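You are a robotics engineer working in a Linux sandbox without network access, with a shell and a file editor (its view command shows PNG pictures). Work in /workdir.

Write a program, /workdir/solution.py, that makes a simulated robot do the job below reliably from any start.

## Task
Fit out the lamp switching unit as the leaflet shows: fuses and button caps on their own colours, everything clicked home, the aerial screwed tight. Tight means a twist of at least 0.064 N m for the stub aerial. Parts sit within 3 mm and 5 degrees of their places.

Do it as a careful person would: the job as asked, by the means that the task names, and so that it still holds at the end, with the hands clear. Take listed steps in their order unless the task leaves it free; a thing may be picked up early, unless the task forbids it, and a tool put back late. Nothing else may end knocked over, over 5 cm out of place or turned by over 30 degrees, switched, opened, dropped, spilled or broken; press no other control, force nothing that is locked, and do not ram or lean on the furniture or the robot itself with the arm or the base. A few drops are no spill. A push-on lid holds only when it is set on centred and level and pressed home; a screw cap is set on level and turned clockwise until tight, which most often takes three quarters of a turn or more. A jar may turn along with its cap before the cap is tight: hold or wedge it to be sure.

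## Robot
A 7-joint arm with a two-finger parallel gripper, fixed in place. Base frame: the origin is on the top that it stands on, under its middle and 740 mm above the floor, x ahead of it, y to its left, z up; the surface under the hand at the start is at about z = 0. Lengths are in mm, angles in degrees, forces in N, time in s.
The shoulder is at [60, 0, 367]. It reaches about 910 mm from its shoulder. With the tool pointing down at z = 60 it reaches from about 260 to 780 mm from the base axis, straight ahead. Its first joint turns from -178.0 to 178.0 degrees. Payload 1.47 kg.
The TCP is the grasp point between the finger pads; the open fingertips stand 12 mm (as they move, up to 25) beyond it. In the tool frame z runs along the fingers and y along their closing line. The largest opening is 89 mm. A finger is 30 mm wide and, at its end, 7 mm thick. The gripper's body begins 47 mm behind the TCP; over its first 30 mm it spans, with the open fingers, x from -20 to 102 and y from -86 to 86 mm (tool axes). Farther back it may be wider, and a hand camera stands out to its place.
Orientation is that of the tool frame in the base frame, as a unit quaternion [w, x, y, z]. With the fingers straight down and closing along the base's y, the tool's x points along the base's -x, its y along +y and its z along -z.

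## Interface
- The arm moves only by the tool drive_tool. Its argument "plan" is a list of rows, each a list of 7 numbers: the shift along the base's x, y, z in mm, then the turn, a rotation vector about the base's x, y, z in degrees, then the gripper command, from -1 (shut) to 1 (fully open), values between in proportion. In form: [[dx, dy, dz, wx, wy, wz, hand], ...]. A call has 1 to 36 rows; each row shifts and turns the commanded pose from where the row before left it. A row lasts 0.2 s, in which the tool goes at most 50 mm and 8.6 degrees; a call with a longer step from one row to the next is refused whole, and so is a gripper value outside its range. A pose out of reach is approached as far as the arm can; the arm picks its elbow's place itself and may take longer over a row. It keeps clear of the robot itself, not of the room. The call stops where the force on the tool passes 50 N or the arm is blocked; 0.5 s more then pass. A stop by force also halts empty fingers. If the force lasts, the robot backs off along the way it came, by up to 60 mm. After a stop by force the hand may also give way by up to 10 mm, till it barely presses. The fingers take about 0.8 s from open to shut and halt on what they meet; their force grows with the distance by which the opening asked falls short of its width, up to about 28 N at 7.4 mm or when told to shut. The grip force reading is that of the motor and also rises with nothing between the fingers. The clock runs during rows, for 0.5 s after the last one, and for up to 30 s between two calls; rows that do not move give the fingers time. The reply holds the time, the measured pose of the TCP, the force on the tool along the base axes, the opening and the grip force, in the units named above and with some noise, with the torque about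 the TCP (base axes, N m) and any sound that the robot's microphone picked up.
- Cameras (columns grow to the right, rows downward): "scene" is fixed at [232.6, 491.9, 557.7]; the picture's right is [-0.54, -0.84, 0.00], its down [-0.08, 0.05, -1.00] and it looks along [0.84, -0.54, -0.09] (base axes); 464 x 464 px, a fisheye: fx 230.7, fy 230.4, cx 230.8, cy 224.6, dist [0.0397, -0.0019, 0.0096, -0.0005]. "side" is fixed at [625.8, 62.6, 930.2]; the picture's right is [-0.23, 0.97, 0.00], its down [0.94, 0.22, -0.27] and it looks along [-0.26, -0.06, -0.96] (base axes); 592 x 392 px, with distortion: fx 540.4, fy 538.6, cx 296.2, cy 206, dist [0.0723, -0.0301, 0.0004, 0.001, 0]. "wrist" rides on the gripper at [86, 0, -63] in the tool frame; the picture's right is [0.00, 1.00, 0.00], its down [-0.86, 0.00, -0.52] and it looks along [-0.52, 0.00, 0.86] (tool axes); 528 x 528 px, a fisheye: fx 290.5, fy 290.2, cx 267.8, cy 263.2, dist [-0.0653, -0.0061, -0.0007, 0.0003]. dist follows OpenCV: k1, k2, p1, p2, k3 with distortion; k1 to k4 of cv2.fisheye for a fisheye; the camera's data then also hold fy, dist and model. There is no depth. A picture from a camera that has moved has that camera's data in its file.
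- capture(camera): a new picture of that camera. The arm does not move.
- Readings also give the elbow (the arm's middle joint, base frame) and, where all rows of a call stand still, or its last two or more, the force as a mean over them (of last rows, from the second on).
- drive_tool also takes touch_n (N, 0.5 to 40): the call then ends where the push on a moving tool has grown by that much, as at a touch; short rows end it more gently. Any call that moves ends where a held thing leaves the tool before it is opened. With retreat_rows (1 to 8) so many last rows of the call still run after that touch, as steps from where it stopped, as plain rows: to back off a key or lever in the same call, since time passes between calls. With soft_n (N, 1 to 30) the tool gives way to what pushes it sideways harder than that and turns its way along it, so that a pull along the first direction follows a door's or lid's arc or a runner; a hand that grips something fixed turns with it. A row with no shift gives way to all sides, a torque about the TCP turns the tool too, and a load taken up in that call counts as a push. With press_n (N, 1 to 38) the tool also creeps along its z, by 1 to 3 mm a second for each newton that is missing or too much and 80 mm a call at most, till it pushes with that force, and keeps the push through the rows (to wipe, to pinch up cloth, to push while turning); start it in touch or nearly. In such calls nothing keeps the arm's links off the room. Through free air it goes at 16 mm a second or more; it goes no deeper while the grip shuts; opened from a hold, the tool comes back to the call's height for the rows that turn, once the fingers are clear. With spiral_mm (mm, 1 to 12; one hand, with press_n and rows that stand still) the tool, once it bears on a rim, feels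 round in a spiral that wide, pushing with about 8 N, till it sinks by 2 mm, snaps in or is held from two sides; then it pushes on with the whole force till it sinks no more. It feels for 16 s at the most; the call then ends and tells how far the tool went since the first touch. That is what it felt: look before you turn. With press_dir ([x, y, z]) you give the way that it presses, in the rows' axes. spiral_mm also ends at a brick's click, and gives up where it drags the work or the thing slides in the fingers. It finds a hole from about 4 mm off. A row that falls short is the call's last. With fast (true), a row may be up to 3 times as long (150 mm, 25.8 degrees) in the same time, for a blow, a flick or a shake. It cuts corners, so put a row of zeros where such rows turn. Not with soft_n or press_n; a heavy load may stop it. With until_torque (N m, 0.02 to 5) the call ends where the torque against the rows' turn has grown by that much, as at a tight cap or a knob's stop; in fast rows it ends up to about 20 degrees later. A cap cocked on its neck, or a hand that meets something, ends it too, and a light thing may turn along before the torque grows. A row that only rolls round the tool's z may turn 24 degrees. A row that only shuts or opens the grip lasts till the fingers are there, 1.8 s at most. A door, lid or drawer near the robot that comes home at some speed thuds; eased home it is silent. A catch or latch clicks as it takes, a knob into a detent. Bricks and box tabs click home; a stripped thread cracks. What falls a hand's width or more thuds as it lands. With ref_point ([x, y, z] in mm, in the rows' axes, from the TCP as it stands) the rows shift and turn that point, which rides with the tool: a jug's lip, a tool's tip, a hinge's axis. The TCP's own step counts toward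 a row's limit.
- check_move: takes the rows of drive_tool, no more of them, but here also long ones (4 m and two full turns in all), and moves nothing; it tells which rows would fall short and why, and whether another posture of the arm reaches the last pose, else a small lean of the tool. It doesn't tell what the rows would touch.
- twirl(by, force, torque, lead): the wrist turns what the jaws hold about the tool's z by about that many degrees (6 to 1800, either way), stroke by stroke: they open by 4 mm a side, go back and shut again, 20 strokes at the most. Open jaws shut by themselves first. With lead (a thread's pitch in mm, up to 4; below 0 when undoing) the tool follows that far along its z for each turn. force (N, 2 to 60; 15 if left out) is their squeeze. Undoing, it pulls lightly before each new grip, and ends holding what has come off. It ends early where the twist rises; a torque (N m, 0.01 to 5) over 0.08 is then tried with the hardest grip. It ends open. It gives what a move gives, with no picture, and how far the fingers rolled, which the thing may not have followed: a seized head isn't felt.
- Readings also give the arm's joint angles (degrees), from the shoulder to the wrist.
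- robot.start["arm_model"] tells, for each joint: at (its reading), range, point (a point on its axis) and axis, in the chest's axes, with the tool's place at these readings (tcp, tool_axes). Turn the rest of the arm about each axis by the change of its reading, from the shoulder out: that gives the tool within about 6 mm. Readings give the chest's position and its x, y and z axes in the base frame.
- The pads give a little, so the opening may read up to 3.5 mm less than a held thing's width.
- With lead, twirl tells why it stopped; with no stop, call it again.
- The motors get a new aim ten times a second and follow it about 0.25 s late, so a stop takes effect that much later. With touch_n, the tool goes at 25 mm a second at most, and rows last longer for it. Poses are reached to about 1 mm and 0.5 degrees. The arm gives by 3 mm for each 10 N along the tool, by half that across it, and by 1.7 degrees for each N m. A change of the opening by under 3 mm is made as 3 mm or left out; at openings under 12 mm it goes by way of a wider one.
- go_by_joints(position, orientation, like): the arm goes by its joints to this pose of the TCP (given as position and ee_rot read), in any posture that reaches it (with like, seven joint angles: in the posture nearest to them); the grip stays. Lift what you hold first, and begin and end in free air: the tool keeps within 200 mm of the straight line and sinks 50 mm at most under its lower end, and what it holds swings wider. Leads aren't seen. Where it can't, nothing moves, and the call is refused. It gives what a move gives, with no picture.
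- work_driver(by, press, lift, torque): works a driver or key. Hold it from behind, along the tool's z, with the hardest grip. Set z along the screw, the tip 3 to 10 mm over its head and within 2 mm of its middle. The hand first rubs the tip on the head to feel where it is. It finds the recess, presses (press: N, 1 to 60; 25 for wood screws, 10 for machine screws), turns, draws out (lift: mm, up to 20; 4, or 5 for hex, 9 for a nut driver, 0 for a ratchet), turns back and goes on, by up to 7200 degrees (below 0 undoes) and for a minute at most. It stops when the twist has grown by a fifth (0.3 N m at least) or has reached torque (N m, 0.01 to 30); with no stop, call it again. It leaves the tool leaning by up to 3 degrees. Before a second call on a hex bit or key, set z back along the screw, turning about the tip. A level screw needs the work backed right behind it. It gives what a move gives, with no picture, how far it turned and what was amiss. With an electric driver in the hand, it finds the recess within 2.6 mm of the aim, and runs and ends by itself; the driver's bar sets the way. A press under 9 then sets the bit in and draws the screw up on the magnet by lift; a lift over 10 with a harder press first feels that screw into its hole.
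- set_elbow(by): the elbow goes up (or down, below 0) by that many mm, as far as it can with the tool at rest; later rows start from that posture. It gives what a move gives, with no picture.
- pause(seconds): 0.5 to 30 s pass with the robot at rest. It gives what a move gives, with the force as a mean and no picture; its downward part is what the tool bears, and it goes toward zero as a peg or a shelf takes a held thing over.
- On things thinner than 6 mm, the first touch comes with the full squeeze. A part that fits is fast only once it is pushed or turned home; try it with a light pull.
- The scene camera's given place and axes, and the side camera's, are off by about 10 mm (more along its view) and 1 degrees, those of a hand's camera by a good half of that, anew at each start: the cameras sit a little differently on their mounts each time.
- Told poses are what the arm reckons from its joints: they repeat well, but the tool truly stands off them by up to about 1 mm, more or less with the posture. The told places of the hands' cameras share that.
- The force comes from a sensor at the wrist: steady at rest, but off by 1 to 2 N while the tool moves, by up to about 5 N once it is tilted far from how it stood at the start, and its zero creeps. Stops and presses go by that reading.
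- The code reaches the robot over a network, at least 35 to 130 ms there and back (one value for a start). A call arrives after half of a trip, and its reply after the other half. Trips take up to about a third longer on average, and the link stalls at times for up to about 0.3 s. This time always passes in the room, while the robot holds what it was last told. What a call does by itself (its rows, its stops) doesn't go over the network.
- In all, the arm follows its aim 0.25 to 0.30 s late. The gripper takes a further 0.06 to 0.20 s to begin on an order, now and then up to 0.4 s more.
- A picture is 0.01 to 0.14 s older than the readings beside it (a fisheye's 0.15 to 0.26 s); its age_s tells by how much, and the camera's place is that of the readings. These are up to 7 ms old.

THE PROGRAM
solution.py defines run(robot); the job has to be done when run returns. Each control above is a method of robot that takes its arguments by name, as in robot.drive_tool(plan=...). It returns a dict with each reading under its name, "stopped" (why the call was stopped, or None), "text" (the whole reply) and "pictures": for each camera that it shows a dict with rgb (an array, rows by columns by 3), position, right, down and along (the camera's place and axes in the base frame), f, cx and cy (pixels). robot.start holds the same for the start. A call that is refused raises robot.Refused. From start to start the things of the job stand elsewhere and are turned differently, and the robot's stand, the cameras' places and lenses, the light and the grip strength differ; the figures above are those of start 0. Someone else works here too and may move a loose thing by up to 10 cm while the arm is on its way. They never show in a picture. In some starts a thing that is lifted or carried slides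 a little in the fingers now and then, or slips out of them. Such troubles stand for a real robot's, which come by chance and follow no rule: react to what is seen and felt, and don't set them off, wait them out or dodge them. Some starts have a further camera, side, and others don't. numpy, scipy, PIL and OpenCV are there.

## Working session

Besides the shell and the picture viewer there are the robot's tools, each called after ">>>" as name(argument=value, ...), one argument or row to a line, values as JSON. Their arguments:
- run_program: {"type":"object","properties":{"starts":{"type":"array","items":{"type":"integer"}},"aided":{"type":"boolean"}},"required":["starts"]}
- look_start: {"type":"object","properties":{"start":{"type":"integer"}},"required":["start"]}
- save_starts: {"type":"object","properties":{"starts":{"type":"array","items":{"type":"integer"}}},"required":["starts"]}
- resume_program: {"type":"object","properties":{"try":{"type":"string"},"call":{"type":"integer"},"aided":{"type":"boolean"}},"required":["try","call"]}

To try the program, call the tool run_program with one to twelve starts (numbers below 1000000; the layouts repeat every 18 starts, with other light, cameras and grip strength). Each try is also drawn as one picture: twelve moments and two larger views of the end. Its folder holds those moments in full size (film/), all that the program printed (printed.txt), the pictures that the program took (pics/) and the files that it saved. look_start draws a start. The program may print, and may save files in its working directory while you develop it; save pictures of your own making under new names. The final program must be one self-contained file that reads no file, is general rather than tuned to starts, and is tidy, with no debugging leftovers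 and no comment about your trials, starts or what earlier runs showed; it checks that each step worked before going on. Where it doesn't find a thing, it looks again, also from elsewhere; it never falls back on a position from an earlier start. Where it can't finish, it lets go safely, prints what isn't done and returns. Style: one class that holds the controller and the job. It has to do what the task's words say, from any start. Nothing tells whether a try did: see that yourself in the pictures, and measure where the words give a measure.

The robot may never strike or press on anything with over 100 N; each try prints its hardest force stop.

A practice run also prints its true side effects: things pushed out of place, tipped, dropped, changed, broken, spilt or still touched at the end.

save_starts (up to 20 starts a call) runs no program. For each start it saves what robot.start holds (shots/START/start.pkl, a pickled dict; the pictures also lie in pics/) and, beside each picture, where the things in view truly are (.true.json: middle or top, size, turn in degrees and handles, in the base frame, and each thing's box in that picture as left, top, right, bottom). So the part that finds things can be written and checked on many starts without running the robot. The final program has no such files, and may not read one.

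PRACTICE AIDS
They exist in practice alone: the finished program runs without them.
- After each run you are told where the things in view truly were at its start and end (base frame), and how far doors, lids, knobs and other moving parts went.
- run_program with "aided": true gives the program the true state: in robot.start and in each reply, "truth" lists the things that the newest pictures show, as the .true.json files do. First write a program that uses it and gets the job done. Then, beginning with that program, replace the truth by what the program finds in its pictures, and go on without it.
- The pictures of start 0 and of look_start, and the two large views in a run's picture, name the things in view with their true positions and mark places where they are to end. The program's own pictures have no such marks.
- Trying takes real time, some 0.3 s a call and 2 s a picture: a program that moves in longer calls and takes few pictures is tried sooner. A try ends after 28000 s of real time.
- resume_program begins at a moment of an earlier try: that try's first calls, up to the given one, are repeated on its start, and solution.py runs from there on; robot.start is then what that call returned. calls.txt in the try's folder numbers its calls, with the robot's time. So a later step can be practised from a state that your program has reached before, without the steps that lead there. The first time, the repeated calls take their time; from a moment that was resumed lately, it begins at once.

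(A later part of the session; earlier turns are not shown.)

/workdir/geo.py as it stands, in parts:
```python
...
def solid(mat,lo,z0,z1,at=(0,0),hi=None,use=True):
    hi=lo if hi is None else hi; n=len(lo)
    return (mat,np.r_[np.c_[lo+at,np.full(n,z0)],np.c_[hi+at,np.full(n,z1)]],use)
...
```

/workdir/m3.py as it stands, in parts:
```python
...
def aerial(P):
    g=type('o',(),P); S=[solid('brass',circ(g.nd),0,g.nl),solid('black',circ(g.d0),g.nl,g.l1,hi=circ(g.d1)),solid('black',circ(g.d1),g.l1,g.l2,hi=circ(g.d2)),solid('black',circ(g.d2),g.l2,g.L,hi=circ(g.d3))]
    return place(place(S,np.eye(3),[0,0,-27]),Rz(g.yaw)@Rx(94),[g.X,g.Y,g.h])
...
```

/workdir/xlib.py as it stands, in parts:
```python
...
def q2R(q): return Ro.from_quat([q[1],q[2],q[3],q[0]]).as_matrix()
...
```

```bash
cd /workdir; python - <<'EOF'
import pickle,numpy as np,re,glob
np.set_printoptions(precision=2,suppress=True,linewidth=150)
d=pickle.load(open('shots/0/start.pkl','rb')); m=d['arm_model']
for k,v in list(m.items())[4:]: print(k,v)
print(d['position'],d['joint angles']); print({k:(v if k!='rgb' else 0) for k,v in d['pictures']['wrist'].items()})
from xlib import q2R
from scipy.spatial.transform import Rotation as Ro
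E=[]
for f in glob.glob('runs/0[01]*_start0/printed.txt'):
    for l in open(f):
        a=re.search(r'position: (\[.*?\]).*ee_rot: (\[.*?\]).*joint angles: (\[.*?\])',l)
        if not a: continue
        p,r,q=[np.array(eval(x)) for x in a.groups()]
        R=np.eye(3);t=np.zeros(3)
        for i in range(7):
            Ri=Ro.from_rotvec(np.array(m['axis'][i])*np.radians(q[i]-m['at'][i])).as_matrix(); P=np.array(m['point'][i]); t=t+R@(P-Ri@P); R=R@Ri
        Rt=R@np.array(m['tool_axes']).T
        E.append([np.linalg.norm(R@m['tcp']+t+[0,0,367]-p),np.degrees(Ro.from_matrix(Rt@q2R(r).T).magnitude())])
print(len(E),np.percentile(E,[50,90,100],axis=0))
P=np.array(m['point']);A=np.array(m['axis'])
print(np.linalg.norm(np.diff(P,axis=0),axis=1))
for s in range(18):
    d=pickle.load(open(f'shots/{s}/start.pkl','rb')); print(s,d['position'],d['ee_rot'],d['joint angles'],list(d['pictures']))
EOF
```

```text
slides [False, False, False, False, False, False, False]
tcp [440.6, -141.4, -50.5]
tool_axes [[-1.0, -0.0009, 0.0003], [-0.0009, 1.0, -0.0004], [-0.0003, -0.0004, -1.0]]
[440.7, -141.5, 316.5] [-59.5, -14.3, 36.8, 130.7, 9.7, 61.2, 151.6]
{'position': array([ 354.3, -141.6,  379.4]), 'right': array([-0.,  1., -0.]), 'down': array([0.86, 0.  , 0.52]), 'along': array([ 0.52, -0.  , -0.86]), 'f': 290.5, 'cx': 267.8, 'cy': 263.2, 'fy': 290.2, 'dist': array([-0.07, -0.01, -0.  ,  0.  ]), 'model': 'fisheye', 'age_s': 0.223, 'rgb': 0}
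110 [[0.49 0.1 ]
 [0.73 0.15]
 [1.38 0.2 ]]
[  0.   293.08  52.44 351.2    0.   123.24]
0 [440.7, -141.5, 316.5] [0.0, 0.0, 1.0, 0.0] [-59.5, -14.3, 36.8, 130.7, 9.7, 61.2, 151.6] ['scene', 'wrist', 'side']
1 [349.7, -317.4, 329.5] [0.0, -0.001, 1.0, 0.0] [-51.3, -7.5, 3.5, 124.8, 0.5, 62.7, 131.9] ['scene', 'wrist', 'side']
2 [196.5, -439.6, 286.6] [-0.001, -0.001, 1.0, 0.0] [-73.0, 0.8, 0.3, 123.0, -0.1, 56.2, 107.3] ['scene', 'wrist', 'side']
3 [294.9, -221.9, 273.0] [0.0, 0.0, 1.0, 0.0] [-48.6, -25.3, 5.1, 150.5, 2.6, 54.7, 134.5] ['scene', 'wrist', 'side']
4 [207.2, -433.1, 344.4] [0.0, 0.0, 1.0, 0.0] [-73.0, -2.9, 1.7, 117.3, 0.1, 65.6, 108.6] ['scene', 'wrist', 'side']
5 [48.4, -481.2, 275.0] [0.0, 0.0, 1.0, 0.0] [-88.6, 5.4, -2.8, 119.4, 0.3, 55.2, 88.4] ['scene', 'wrist', 'side']
6 [432.4, -165.0, 333.2] [0.0, -0.001, 1.0, -0.001] [-59.6, -14.5, 33.2, 128.6, 8.7, 63.9, 148.8] ['scene', 'wrist', 'side']
7 [308.7, -334.0, 333.8] [0.0, 0.002, 1.0, 0.001] [-57.8, -10.2, 4.2, 126.8, 0.9, 63.4, 126.1] ['scene', 'wrist', 'side']
8 [382.6, -272.2, 258.5] [0.0, 0.0, 1.0, 0.0] [-44.1, -4.0, 3.9, 133.4, 0.3, 50.6, 139.6] ['scene', 'wrist', 'side']
9 [431.2, 253.4, 344.6] [0.0, 0.0, 1.0, 0.0] [28.1, -4.5, 6.0, 119.0, 0.5, 65.4, -146.1] ['scene', 'wrist', 'side']
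10 [312.9, -332.4, 283.9] [0.0, 0.0, 1.0, -0.001] [-55.8, -6.9, 3.1, 132.0, 0.4, 54.9, 127.0] ['scene', 'wrist', 'side']
11 [455.4, 85.9, 310.5] [-0.001, 0.0, 1.0, 0.0] [90.6, -36.2, -67.8, 129.5, -35.5, 70.1, -138.8] ['scene', 'wrist', 'side']
12 [80.7, -462.3, 270.2] [0.0, 0.0, 1.0, 0.0] [-85.2, 2.5, -2.2, 123.9, 0.1, 53.7, 92.5] ['scene', 'wrist', 'side']
13 [122.4, -339.4, 302.8] [0.0, 0.0, 1.0, 0.0] [-84.9, -22.8, 4.9, 143.4, 2.2, 59.4, 98.6] ['scene', 'wrist', 'side']
14 [452.9, 95.0, 338.1] [-0.001, 0.0, 1.0, 0.0] [93.0, -39.3, -65.2, 126.2, -36.4, 76.0, -136.0] ['scene', 'wrist', 'side']
15 [439.8, -144.4, 288.9] [0.001, 0.0, 1.0, 0.0] [-109.4, -52.5, 72.5, 129.6, 50.7, 78.2, 119.3] ['scene', 'wrist', 'side']
16 [154.0, -383.1, 305.6] [0.0, 0.0, 1.0, 0.0] [-81.1, -13.0, 4.6, 134.3, 1.2, 58.7, 102.8] ['scene', 'wrist', 'side']
17 [224.9, -291.8, 283.1] [0.0, 0.0, 1.0, 0.0] [-64.8, -23.5, 4.1, 147.3, 2.0, 56.1, 117.9] ['scene', 'wrist', 'side']
```

```bash
mkdir -p /workdir/src && cd /workdir/src && cat > a_geom.py <<'EOF'
"""Fit out the lamp switching unit: fuses, button caps, relays, radio board, aerial.

All lengths are in mm, angles in degrees and poses are 4 x 4 matrices. Things are modelled as
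sets of convex solids, which serve both to find them in the wrist camera's pictures and to keep
the arm clear of them.
"""
import itertools
from functools import lru_cache
from types import SimpleNamespace as Record

import cv2
import numpy as np
from scipy.spatial.transform import Rotation

X, Y, Z = np.eye(3)


# ---------------------------------------------------------------- poses

def spin(axis, degrees=1.0):
    return Rotation.from_rotvec(np.multiply(axis, degrees), degrees=True).as_matrix()


def turn_between(start, end):
    """Rotation vector, in the outer axes, that takes one pose's orientation to another's."""
    return Rotation.from_matrix(end[:3, :3] @ start[:3, :3].T).as_rotvec(degrees=True)


def pose(axes=np.eye(3), place=(0, 0, 0)):
    result = np.eye(4)
    result[:3, :3], result[:3, 3] = axes, place
    return result


def shifted(frame, shift):
    return pose(frame[:3, :3], frame[:3, 3] + shift)


def inverse(frame):
    return pose(frame[:3, :3].T, -frame[:3, :3].T @ frame[:3, 3])


def carry(frame, points):
    return np.asarray(points, float) @ np.swapaxes(frame[..., :3, :3], -1, -2) + (
        frame[:3, 3] if frame.ndim == 2 else frame[..., None, :3, 3])


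def twist(six):
    return pose(spin(six[3:]), six[:3])


def length(vectors):
    return np.linalg.norm(vectors, axis=-1)


def unit_length(vectors):
    return vectors / (length(vectors)[..., None] + 1e-12)


def bearing(vector):
    return np.degrees(np.arctan2(vector[1], vector[0]))


def toward(heading):
    return spin(Z, heading) @ X


def facing(heading, tilt):
    """Tool axes with the camera's side toward heading, raised by tilt from pointing down."""
    return spin(Z, heading) @ spin(Y, -tilt) @ np.diag([1.0, -1.0, -1.0])


# ---------------------------------------------------------------- convex solids

def prism(material, outline, low, high, at=(0, 0), taper=1.0):
    outline = np.asarray(outline, float)
    rings = [np.c_[outline * scale + at, np.full(len(outline), z)]
             for scale, z in ((1.0, low), (taper, high))]
    return material, np.vstack(rings)


def block(material, width, depth, low, high, at=(0, 0)):
    outline = np.array([[1, -1], [1, 1], [-1, 1], [-1, -1]]) * [width / 2, depth / 2]
    return prism(material, outline, low, high, at)


def span(material, xs, ys, zs):
    return block(material, np.ptp(xs), np.ptp(ys), min(zs), max(zs), (np.mean(xs), np.mean(ys)))


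def drum(material, diameter, low, high, at=(0, 0), taper=1.0, sides=24):
    angles = np.arange(sides) * 2 * np.pi / sides
    return prism(material, np.c_[np.cos(angles), np.sin(angles)] * diameter / 2, low, high, at,
                 taper)


def moved(solid, frame):
    return solid[0], carry(frame, solid[1])


def shape(solids, step=2.0):
    """Face planes, edges and evenly spread surface samples of a set of convex solids."""
    normals, levels, firsts, edges, samples = [], [], [], [], []
    for index, (_, corners) in enumerate(solids):
        n, first = len(corners) // 2, len(normals)
        firsts.append(first)
        faces = [corners[:n][::-1], corners[n:]]
        for i in range(n):
            j = (i + 1) % n
            faces.append(corners[[i, j, n + j, n + i]])
            edges += [(corners[i], corners[j], first, first + 2 + i, index),
                      (corners[n + i], corners[n + j], first + 1, first + 2 + i, index),
                      (corners[j], corners[n + j], first + 2 + i, first + 2 + j, index)]
        for face in faces:
            middle = face.mean(0)
            here, there = face - middle, np.roll(face, -1, 0) - middle
            areas = length(np.cross(here, there)) / 2
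            normals.append(unit_length(np.cross(here, there).sum(0)))
            levels.append(normals[-1] @ middle)
            count = max(1, round(areas.sum() / step ** 2))
            order = np.arange(count) + 0.5
            sector = order / count * len(face)
            k, part = sector.astype(int), (sector % 1)[:, None]
            reach = np.sqrt((order * 0.618034 + 0.19) % 1)[:, None] * (count > 1)
            points = middle + reach * (here[k] * (1 - part) + there[k] * part)
            samples += [(p, normals[-1], areas.sum() / count, index) for p in points]
    form = Record(solids=solids, materials=np.array([s[0] for s in solids]),
                  normals=np.array(normals), levels=np.array(levels), firsts=firsts,
                  middles=np.array([s[1].mean(0) for s in solids]),
                  corners=np.vstack([s[1] for s in solids]),
                  edges=[np.array(column) for column in zip(*edges)])
    samples = [np.array(column) for column in zip(*samples)]
    bare = distance(form, samples[0] + 0.02 * samples[1]) > 0
    form.points, form.outward, form.areas, form.owner = (column[bare] for column in samples)
    return form


def distance(form, points):
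    """Distance of points from a shape; below zero inside, and a little short off its edges."""
    heights = points @ form.normals.T - form.levels
    return np.maximum.reduceat(heights, form.firsts, axis=-1).min(-1)


def outline_points(solids, step):
    """Points along all edges of the solids, and a coarser scatter over their faces."""
    form = shape(solids, 1.5 * step)
    along = [np.linspace(a, b, int(length(b - a) / step) + 2) for a, b in zip(*form.edges[:2])]
    return np.unique(np.round(np.vstack(along + [form.points]), 1), axis=0)


def cast(scene, origin, rays):
    """Range and material of the first solid that each ray meets among (shape, pose) pairs."""
    ranges = np.full(len(rays), np.inf)
    materials = np.full(len(rays), 'table', dtype='U8')
    for form, frame in scene:
        slopes = rays @ frame[:3, :3] @ form.normals.T
        gaps = form.levels - form.normals @ carry(inverse(frame), origin)
        crossings = gaps / np.where(slopes == 0, 1e-12, slopes)
        enter = np.maximum.reduceat(np.where(slopes < 0, crossings, -1e9), form.firsts, axis=1)
        leave = np.minimum.reduceat(np.where(slopes >= 0, crossings, 1e9), form.firsts, axis=1)
        hits = np.where((enter < leave) & (enter > 0), enter, np.inf)
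        nearer = hits.min(1) < ranges
        ranges[nearer] = hits.min(1)[nearer]
        materials[nearer] = form.materials[hits.argmin(1)[nearer]]
    return ranges, materials
EOF
cat > b_models.py <<'EOF'


# ---------------------------------------------------------------- what things look like

FUSE_COLOURS = ('purple', 'red', 'yellow')
CAP_COLOURS = ('blue', 'white', 'orange')
COLUMNS = (-82.0, -24.0, 34.0)
FUSE_ROW, CAP_ROW, RELAY_ROW = -9.0, -45.0, 32.0
RADIO_AT, JACK_AT = (88.0, -25.0), (88.0, 45.0)
BOARD = 8.0

COLOURS = dict(
    table=(75, 105, 145), green=(35, 90, 55), black=(22, 22, 26), finger=(22, 22, 26),
    link=(22, 22, 26), blue=(35, 70, 190), white=(215, 215, 220), orange=(210, 95, 35),
    purple=(100, 45, 150), red=(165, 30, 35), yellow=(190, 160, 30), brass=(160, 120, 30),
    grey=(160, 160, 168), metal=(130, 132, 140), rack=(85, 85, 92), other=(55, 150, 95))


@lru_cache(maxsize=None)
def part_shape(kind, colour):
    """A part upright as it is fitted, the origin in the middle of its underside."""
    if kind == 'fuse':
        solids = [block(colour, 19, 5.1, 6.8, 19.5)]
        solids += [block('metal', 5.1, 0.8, 0, 6.8, (side * 4.7, 0)) for side in (-1, 1)]
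    elif kind == 'cap':
        solids = [drum(colour, 20, 0, 13, sides=32)]
    elif kind == 'relay':
        solids = [block('black', 28, 21, 0, 8.5), block('blue', 28, 21, 8.5, 35)]
    elif kind == 'radio':
        solids = [block('black', 19.5, 31.5, 0, 7), block('red', 24, 40, 7, 8.6),
                  block('metal', 15.4, 16, 8.6, 12, (0, 6.5)),
                  block('black', 7.3, 7.3, 8.6, 9.6, (0, -10.4))]
    else:
        solids = [drum('brass', 14, 0, 9), drum('black', 12.8, 9, 25, taper=0.96),
                  drum('black', 12.3, 25, 52, taper=0.65), drum('black', 8, 52, 54, taper=0.7)]
    return shape(solids, 2.5 if kind == 'relay' else 1.8)


@lru_cache(maxsize=None)
def unit_shape(pads, discs):
    """The unit, its x axis toward the radio's end, with its printed colours if given."""
    solids = [block('green', 239, 155, 0, BOARD)]
    for side in (-1, 1):
        solids += [block('grey', 244, 2.5, 0, 12, (0, side * 78.75)),
                   block('grey', 2.5, 160, 0, 12, (side * 120.75, 0)),
                   block('other', 18, 27, 0, 3, (side * 131, 0))]
    for x in COLUMNS:
        solids += [block('black', 24.7, 10.7, BOARD, 17.5, (x, FUSE_ROW)),
                   block('black', 33.5, 26.2, BOARD, 15.5, (x, RELAY_ROW)),
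                   block('black', 13, 13, BOARD, 14, (x, CAP_ROW)),
                   drum('other', 7, 14, 20, (x, CAP_ROW), sides=8),
                   block('other', 22, 10, BOARD, 20, (x, 62))]
    solids += [block('black', 24.7, 36.4, BOARD, 14, RADIO_AT),
               drum('other', 10, BOARD, 11, JACK_AT, sides=6),
               drum('other', 6, 11, 21.5, JACK_AT, sides=8)]
    for x, pad, disc in zip(COLUMNS, pads, discs):
        solids += [block(pad, 36, 16, BOARD, BOARD + 0.05, (x, FUSE_ROW)),
                   drum(disc, 30, BOARD, BOARD + 0.05, (x, CAP_ROW), sides=32)]
    return shape(solids, 6.0)


def fingertip(gap):
    """How far the fingertips stand beyond the TCP at an opening."""
    return np.sqrt(55 ** 2 - (gap / 2 - 9) ** 2) - 30.04


def finger_solids(gap):
    tip, solids = fingertip(gap), []
    for side in (-1, 1):
        for material, half, ys, zs in (('finger', 15.0, (0, 1), (0.5, 32)),
                                       ('finger', 16.0, (1, 7), (0, 32)),
                                       ('finger', 7.5, (7, 13), (8, 40)),
                                       ('link', 15.0, (0, 22), (32, 60)),
                                       ('link', 11.0, (0, 43), (48, 85))):
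            solids.append(span(material, (-half, half), side * (gap / 2 + np.array(ys)),
                               tip - np.array(zs)))
    return solids


BODY_SOLIDS = [span('link', (-32, 33), (-56, 56), (-150, -45)),
               span('link', (-61, -32), (-28, 28), (-125, -81)),
               span('link', (33, 80), (-18, 18), (-150, -85)),
               moved(block('link', 24, 32, -33, 0),
                     pose(spin(Y, -31.2), (86, 0, -70)))]
STAND = shape([span('link', (-135, 138), (-130, 220), (58, 100)),
               drum('link', 220, 100, 150, sides=12),
               drum('link', 150, 100, 430, (60, 0), sides=12)], 100)
RACK = shape([block('rack', 150, 26, 0, 3)]
             + [block('rack', 24.7, 10.7, 3, 13, (x, 0)) for x in (-46, 0, 46)], 3.0)
LEAFLET = shape([moved(prism('white', [(-96, 0), (97, 0), (38, 266)], -210, 210),
                       pose(np.array([Y, Z, X]).T))], 30)


@lru_cache(maxsize=None)
def hand_points(gap):
    """Surface points of the fingers and of the rest of the hand, in the tool's frame."""
    solids = finger_solids(gap)
    return (outline_points([s for s in solids if s[0] == 'finger'], 4),
            outline_points([s for s in solids if s[0] == 'link'] + BODY_SOLIDS, 14))
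EOF
cat > dev_arm.py <<'EOF'


class Arm:
    SEEDS = np.array([(0, 25, 0, 120, roll, bend, 0) for roll, bend in
                      ((0, 45), (0, -45), (90, 60), (-90, 60), (160, 60), (-160, 60),
                       (80, -50), (-80, -50))], float)

    def __init__(self, robot):
        self.robot = robot
        model = robot.start['arm_model']
        chest = pose(np.array(robot.start['chest axes']).T, robot.start['chest position'])
        self.rest = np.array(model['at'])
        self.limits = np.array(model['range'], float).T
        self.pivots = carry(chest, model['point'])
        self.axes = unit_length(np.array(model['axis']) @ chest[:3, :3].T)
        self.tool_at_rest = chest @ pose(Rotation.from_matrix(
            np.array(model['tool_axes']).T).as_matrix(), model['tcp'])
        self.leaflet = None
        self.opening = robot.start['finger_gap']
        self.heed(robot.start)
        self.aim = self.tool

    def heed(self, reply):
        w, x, y, z = reply['ee_rot']
        self.tool = pose(Rotation.from_quat([x, y, z, w]).as_matrix(), reply['position'])
        self.joints = np.array(reply['joint angles'])
        self.gap = reply['finger_gap']
        self.force = np.array(reply.get('mean force', reply['wrist_force']))
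        self.reply = reply

    def chain(self, joints):
        """Tool poses, joint axes and joint places for rows of joint angles."""
        frame = np.tile(np.eye(4), (len(joints), 1, 1))
        step, axes, places = frame.copy(), [], []
        for axis, pivot, angles in zip(self.axes, self.pivots, np.radians(joints - self.rest).T):
            cross = np.cross(np.eye(3), axis)
            step[:, :3, :3] = (np.eye(3) + np.sin(angles)[:, None, None] * cross
                               + (1 - np.cos(angles))[:, None, None] * (cross @ cross))
            step[:, :3, 3] = pivot - step[:, :3, :3] @ pivot
            frame = frame @ step
            axes.append(frame[:, :3, :3] @ axis)
            places.append(frame[:, :3, :3] @ pivot + frame[:, :3, 3])
        return frame @ self.tool_at_rest, np.stack(axes, 1), np.stack(places, 1)

    def solve(self, targets, seeds, rounds=30):
        """Joint angles for tool poses, the elbow kept as in the seeds where that can be."""
        joints = np.array(seeds, float)
        for remaining in range(rounds, -1, -1):
            tools, axes, places = self.chain(joints)
            turns = Rotation.from_matrix(targets[:, :3, :3] @ tools[:, :3, :3].swapaxes(1, 2))
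            errors = np.c_[(targets - tools)[:, :3, 3] / 200, turns.as_rotvec()]
            if remaining == 0:
                break
            slopes = np.concatenate(
                [np.cross(axes, tools[:, None, :3, 3] - places) / 200, axes], 2)
            hold = np.diag([0, 0, 0.02 if remaining > 4 else 0.001, 0, 0, 0, 0])
            pull = np.radians(seeds - joints) @ hold * (remaining > 4)
            steps = np.degrees(np.linalg.solve(
                slopes @ slopes.swapaxes(1, 2) + hold + np.eye(7) * 1e-3,
                slopes @ errors[..., None] + pull[..., None])[..., 0])
            joints += steps / np.maximum(1, abs(steps).max(1) / 25)[:, None]
            joints[:, 4::2] = (joints[:, 4::2] + 180) % 360 - 180
            joints[:, 3] = np.maximum(joints[:, 3], 33)
        inside = ((joints > self.limits[0] + 5) & (joints < self.limits[1] - 5)).all(1)
        return joints, inside & (length(errors) < 0.004)

    def room(self, points):
        """Distance of points from the tall things that the arm must not touch."""
        room = distance(STAND, points)
        if self.leaflet is not None:
            local = carry(inverse(self.leaflet), points)
            room = np.minimum(room, np.minimum(distance(LEAFLET, local), 130 - local[..., 1]))
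        return room

    def arm_room(self, joints):
        """Least clearance of the arm's links from the room, and of the hand from the arm."""
        tools, axes, places = self.chain(joints)
        elbow, wrist, flange = places[:, 3], places[:, 4], places[:, 6]
        shoulder, head = places[:, 1], flange - 97 * axes[:, 6]
        upper = [shoulder + share * (places[:, 2] - shoulder) for share in (0.3, 0.65, 1)]
        fore = [wrist - back * axes[:, 4] for back in (300, 220, 140, 70)]
        balls = np.stack([elbow] + fore + [wrist, head, (head + flange) / 2, flange], 1)
        radii = np.array([70, 55, 50, 50, 60, 72, 52, 48, 46])
        room = (np.minimum(self.room(balls), balls[..., 2]) - radii).min(1)
        hand = carry(tools, hand_points(40)[1][::5])
        for ball, radius in [(b, 65) for b in upper] + [(b, 50) for b in fore[:3]]:
            room = np.minimum(room, length(hand - ball[:, None]).min(1) - radius)
        return room

    def postures(self, target):
        """Distinct clear postures for a tool pose, the handiest first."""
        seeds = self.SEEDS.copy()
        seeds[:, 0] = bearing(carry(target, -200 * Z) - self.pivots[0])
        joints, valid = self.solve(np.tile(target, (len(seeds), 1, 1)), seeds)
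        joints = joints[valid & (self.arm_room(joints) > 10)]
        return joints[np.argsort([self.effort(q) for q in joints])]

    def effort(self, joints):
        slack = np.minimum(joints - self.limits[0], self.limits[1] - joints)
        return (abs(joints - self.joints).max() / 100 + abs(joints[2]) / 40 + abs(joints[4]) / 150
                + (np.maximum(0, 25 - slack) / 12).sum())

    def leg_room(self, start, end):
        """Least clearance along a straight move in joint angles."""
        joints = np.linspace(start, end, int(abs(end - start).max() / 3) + 3)
        fingers, body = hand_points(int(self.opening))
        points = carry(self.chain(joints)[0], np.vstack([fingers[::12], body[::3]]))
        room = np.minimum(self.room(points), points[..., 2] - self.FLOOR).min(1)
        room = np.minimum(room, self.arm_room(joints))
        travelled = np.linspace(0, abs(end - start).max(), len(joints))
        wanted = np.minimum(room[0] + 0.4 * travelled, room[-1] + 0.4 * travelled[::-1]) - 3
        return (room - np.minimum(wanted, 20)).min()

    FLOOR = 45

    def route(self, goal):
        """Postures that lead to the goal by clear straight moves in joint angles."""
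        def raised(joints, by):
            return np.maximum(joints - by * np.array([0, 1, 0, 0.1, 0, -1, 0]), self.limits[0] + 6)

        start, random = self.joints, np.random.default_rng(0)
        ways = [[]] + [[raised((start + goal) / 2, by)] for by in (8, 18)]
        ways += [[raised(start, by), raised(goal, by)] for by in (6, 14, 25, 40)]
        for by in random.uniform(5, 45, 60):
            scatter = random.normal(size=(2, 7)) * [12, 8, 0, 15, 15, 20, 0]
            ways.append(list(np.clip([raised(start, by), raised(goal, by)] + scatter,
                                     self.limits[0] + 8, self.limits[1] - 8)))
        for way in ways:
            stops = [start] + way + [goal]
            if all(self.leg_room(a, b) >= 0 for a, b in zip(stops, stops[1:])):
                return stops[1:]
        return None

    def hops(self, start, end):
        """Split a move by joints until the tool stays near the straight line of each piece."""
        places = self.chain(np.linspace(start, end, 13))[0][:, :3, 3]
        sag = min(places[0, 2], places[-1, 2]) - places[:, 2].min()
        if sag < 30 and length(places - np.linspace(places[0], places[-1], 13)).max() < 140:
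            return [end]
        return self.hops(start, (start + end) / 2) + self.hops((start + end) / 2, end)

    def travel(self, target, goal):
        stops = self.route(goal)
        if stops is None:
            return False
        stops = [q for a, b in zip([self.joints] + stops, stops) for q in self.hops(a, b)]
        for q in stops:
            frame = target if q is stops[-1] else self.chain(q[None])[0][0]
            x, y, z, w = Rotation.from_matrix(frame[:3, :3]).as_quat().tolist()
            q0=self.joints; t0=self.reply['time_s']
            try:
                self.heed(self.robot.go_by_joints(position=frame[:3, 3].tolist(),
                                                  orientation=[w, x, y, z], like=q.tolist()))
            except self.robot.Refused as e:
                print('REFUSED', q.round(), e)
                return False
            print('hop',q.round(),'dev',(self.joints-q).round(1),'dq',abs(q-q0).max().round(),'t',round(self.reply['time_s']-t0,1),self.reply['stopped'] or '')
            self.aim = frame
        return True

    def set_hand(self, opening):
        self.opening = opening
        self.heed(self.robot.drive_tool(plan=[[0] * 6 + [min(1, 2 * opening / 89 - 1)]] * 2))
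EOF
cat > dev_gather.py <<'EOF'


def run(robot):
    import pickle
    np.set_printoptions(precision=1,suppress=True,linewidth=170)
    a=Arm(robot); log=[]; T={}
    def note(o):
        for t in o.get('truth') or []: T[t['name']+(str(t['centre']) if t['name']=='relay' else '')]=t
    note(robot.start)
    def shot(tag):
        o=robot.capture(camera='wrist'); note(o); log.append((tag,o['pictures']['wrist'],a.gap,a.tool,o.get('truth')))
        if 'leaflet' in T: a.leaflet=pose(spin(Z,T['leaflet']['yaw']),T['leaflet']['centre'][:2]+[0])
    def goto(F):
        for q in a.postures(F)[:3]:
            if a.travel(F,q): return True
        print('cannot',F[:3,3]); return False
    log.append(('start',robot.start['pictures']['wrist'],a.gap,a.tool,robot.start['truth']))
    up=max(0,330-a.tool[2,3]); a.heed(robot.drive_tool(plan=[[0,0,up/3,0,0,0,1]]*3))
    a.FLOOR=275
    for az in (-90,-55,-20,15,50):
        if goto(pose(facing(az,31),toward(az)*430+310*Z)): shot('outer')
    for az in (30,-20,-70):
        if goto(pose(facing(az,0),toward(az)*380+305*Z)): shot('inner')
    a.FLOOR=45
    if a.leaflet is None: print('NO LEAFLET'); pickle.dump(log,open('log.pkl','wb')); return
    u=T['lamp switching unit']; U=np.array(u['centre'][:2]+[8]); az=bearing(U)
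    def view(P,h,t,d):
        R=facing(h,t); return pose(R,P-R@(np.array([86,0,-63.])+d*np.array([-.5175,0,.8556])))
    def clear(F): return a.room(carry(F,np.vstack(hand_points(89)))).min()>25
    for h,t,g in ((0,31,89),(90,20,50),(165,0,30),(-90,20,0),(-165,10,89),(0,-10,50),(20,50,30)):
        F=view(U,az+h,t,235)
        if clear(F) and goto(F): a.set_hand(g); shot('unit')
    a.set_hand(50)
    for n in ('red fuse','stub aerial','white button cap'):
        if n not in T: continue
        P=np.array(T[n]['centre'],float); r=length(P[:2])
        F=view(P,bearing(P),45 if r>650 else 25 if r>300 else -10,190)
        if clear(F) and goto(F): shot(n)
    pickle.dump(log,open('log.pkl','wb'))
EOF
cat a_geom.py b_models.py dev_arm.py dev_gather.py > ../solution.py; cd ..; python - <<'EOF'
import pickle,time,types
import solution as S, numpy as np
np.set_printoptions(precision=1,suppress=True,linewidth=170)
r=types.SimpleNamespace(start=pickle.load(open('shots/0/start.pkl','rb')))
a=S.Arm(r)
print([len(x) for x in S.hand_points(89)])
a.FLOOR=275
for az in (-90,-55,-20,15,50):
    t=time.time(); q=a.postures(S.pose(S.facing(az,31),S.toward(az)*430+310*S.Z)); print(q[:2],len(q),time.time()-t); w=a.route(q[0]); print(len(w),time.time()-t); a.joints=q[0]
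for az in (30,-20,-70):
    q=a.postures(S.pose(S.facing(az,0),S.toward(az)*380+305*S.Z)); print(q[:1],len(a.route(q[0]))); a.joints=q[0]
print(S.distance(S.LEAFLET,np.array([[0,0,50.],[0,-100,10],[220,0,10]])))
EOF
```

```text
[590, 514]
[[-98.  -22.   -0.  154.4  13.8  17.4 -20.1]
 [-98.  -22.    0.  154.4  13.8  17.4 -20.1]] 8 0.025269508361816406
2 0.05360674858093262
[[-62.4 -30.5   0.  160.7  11.5  19.4 -17.2]
 [-62.4 -30.5  -0.  160.7  11.5  19.4 -17.2]] 8 0.014815807342529297
2 0.019687414169311523
[[-23.4 -37.3   0.  165.2   4.8  21.2  -7.4]
 [-23.4 -37.3   0.  165.2   4.8  21.2  -7.4]] 6 0.01383662223815918
2 0.018782377243041992
[[ 17.6 -37.8   0.  165.5  -3.6  21.4   5.6]
 [ 17.6 -37.8  -0.  165.5  -3.6  21.4   5.6]] 6 0.013695001602172852
2 0.01869940757751465
[[ 57.  -31.7   0.  161.6 -10.8  19.7  16.2]
 [ 57.  -31.7  -0.  161.6 -10.8  19.7  16.2]] 8 0.015340089797973633
2 0.0209653377532959
[[ 35.2 -26.4   0.  145.8  -0.   60.5   5.2]] 2
[[-23.6 -27.5   0.  146.7  -0.   60.8  -3.6]] 2
[[-78.9 -19.   -0.  139.9  -0.   59.1  -8.9]] 2
[-50.    8.1  10. ]
```

```bash
cd /workdir && ls && wc -l src/*.py
```

```text
__pycache__
geo.py
kin.py
m1.py
m2.py
m3.py
m4.py
pics
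runs
shots
show.py
solution.py
src
start0
tmp
tools.py
x1.py
xlib.py
xlib2.py
  165 src/a_geom.py
   99 src/b_models.py
  163 src/dev_arm.py
   39 src/dev_gather.py
  466 total
```

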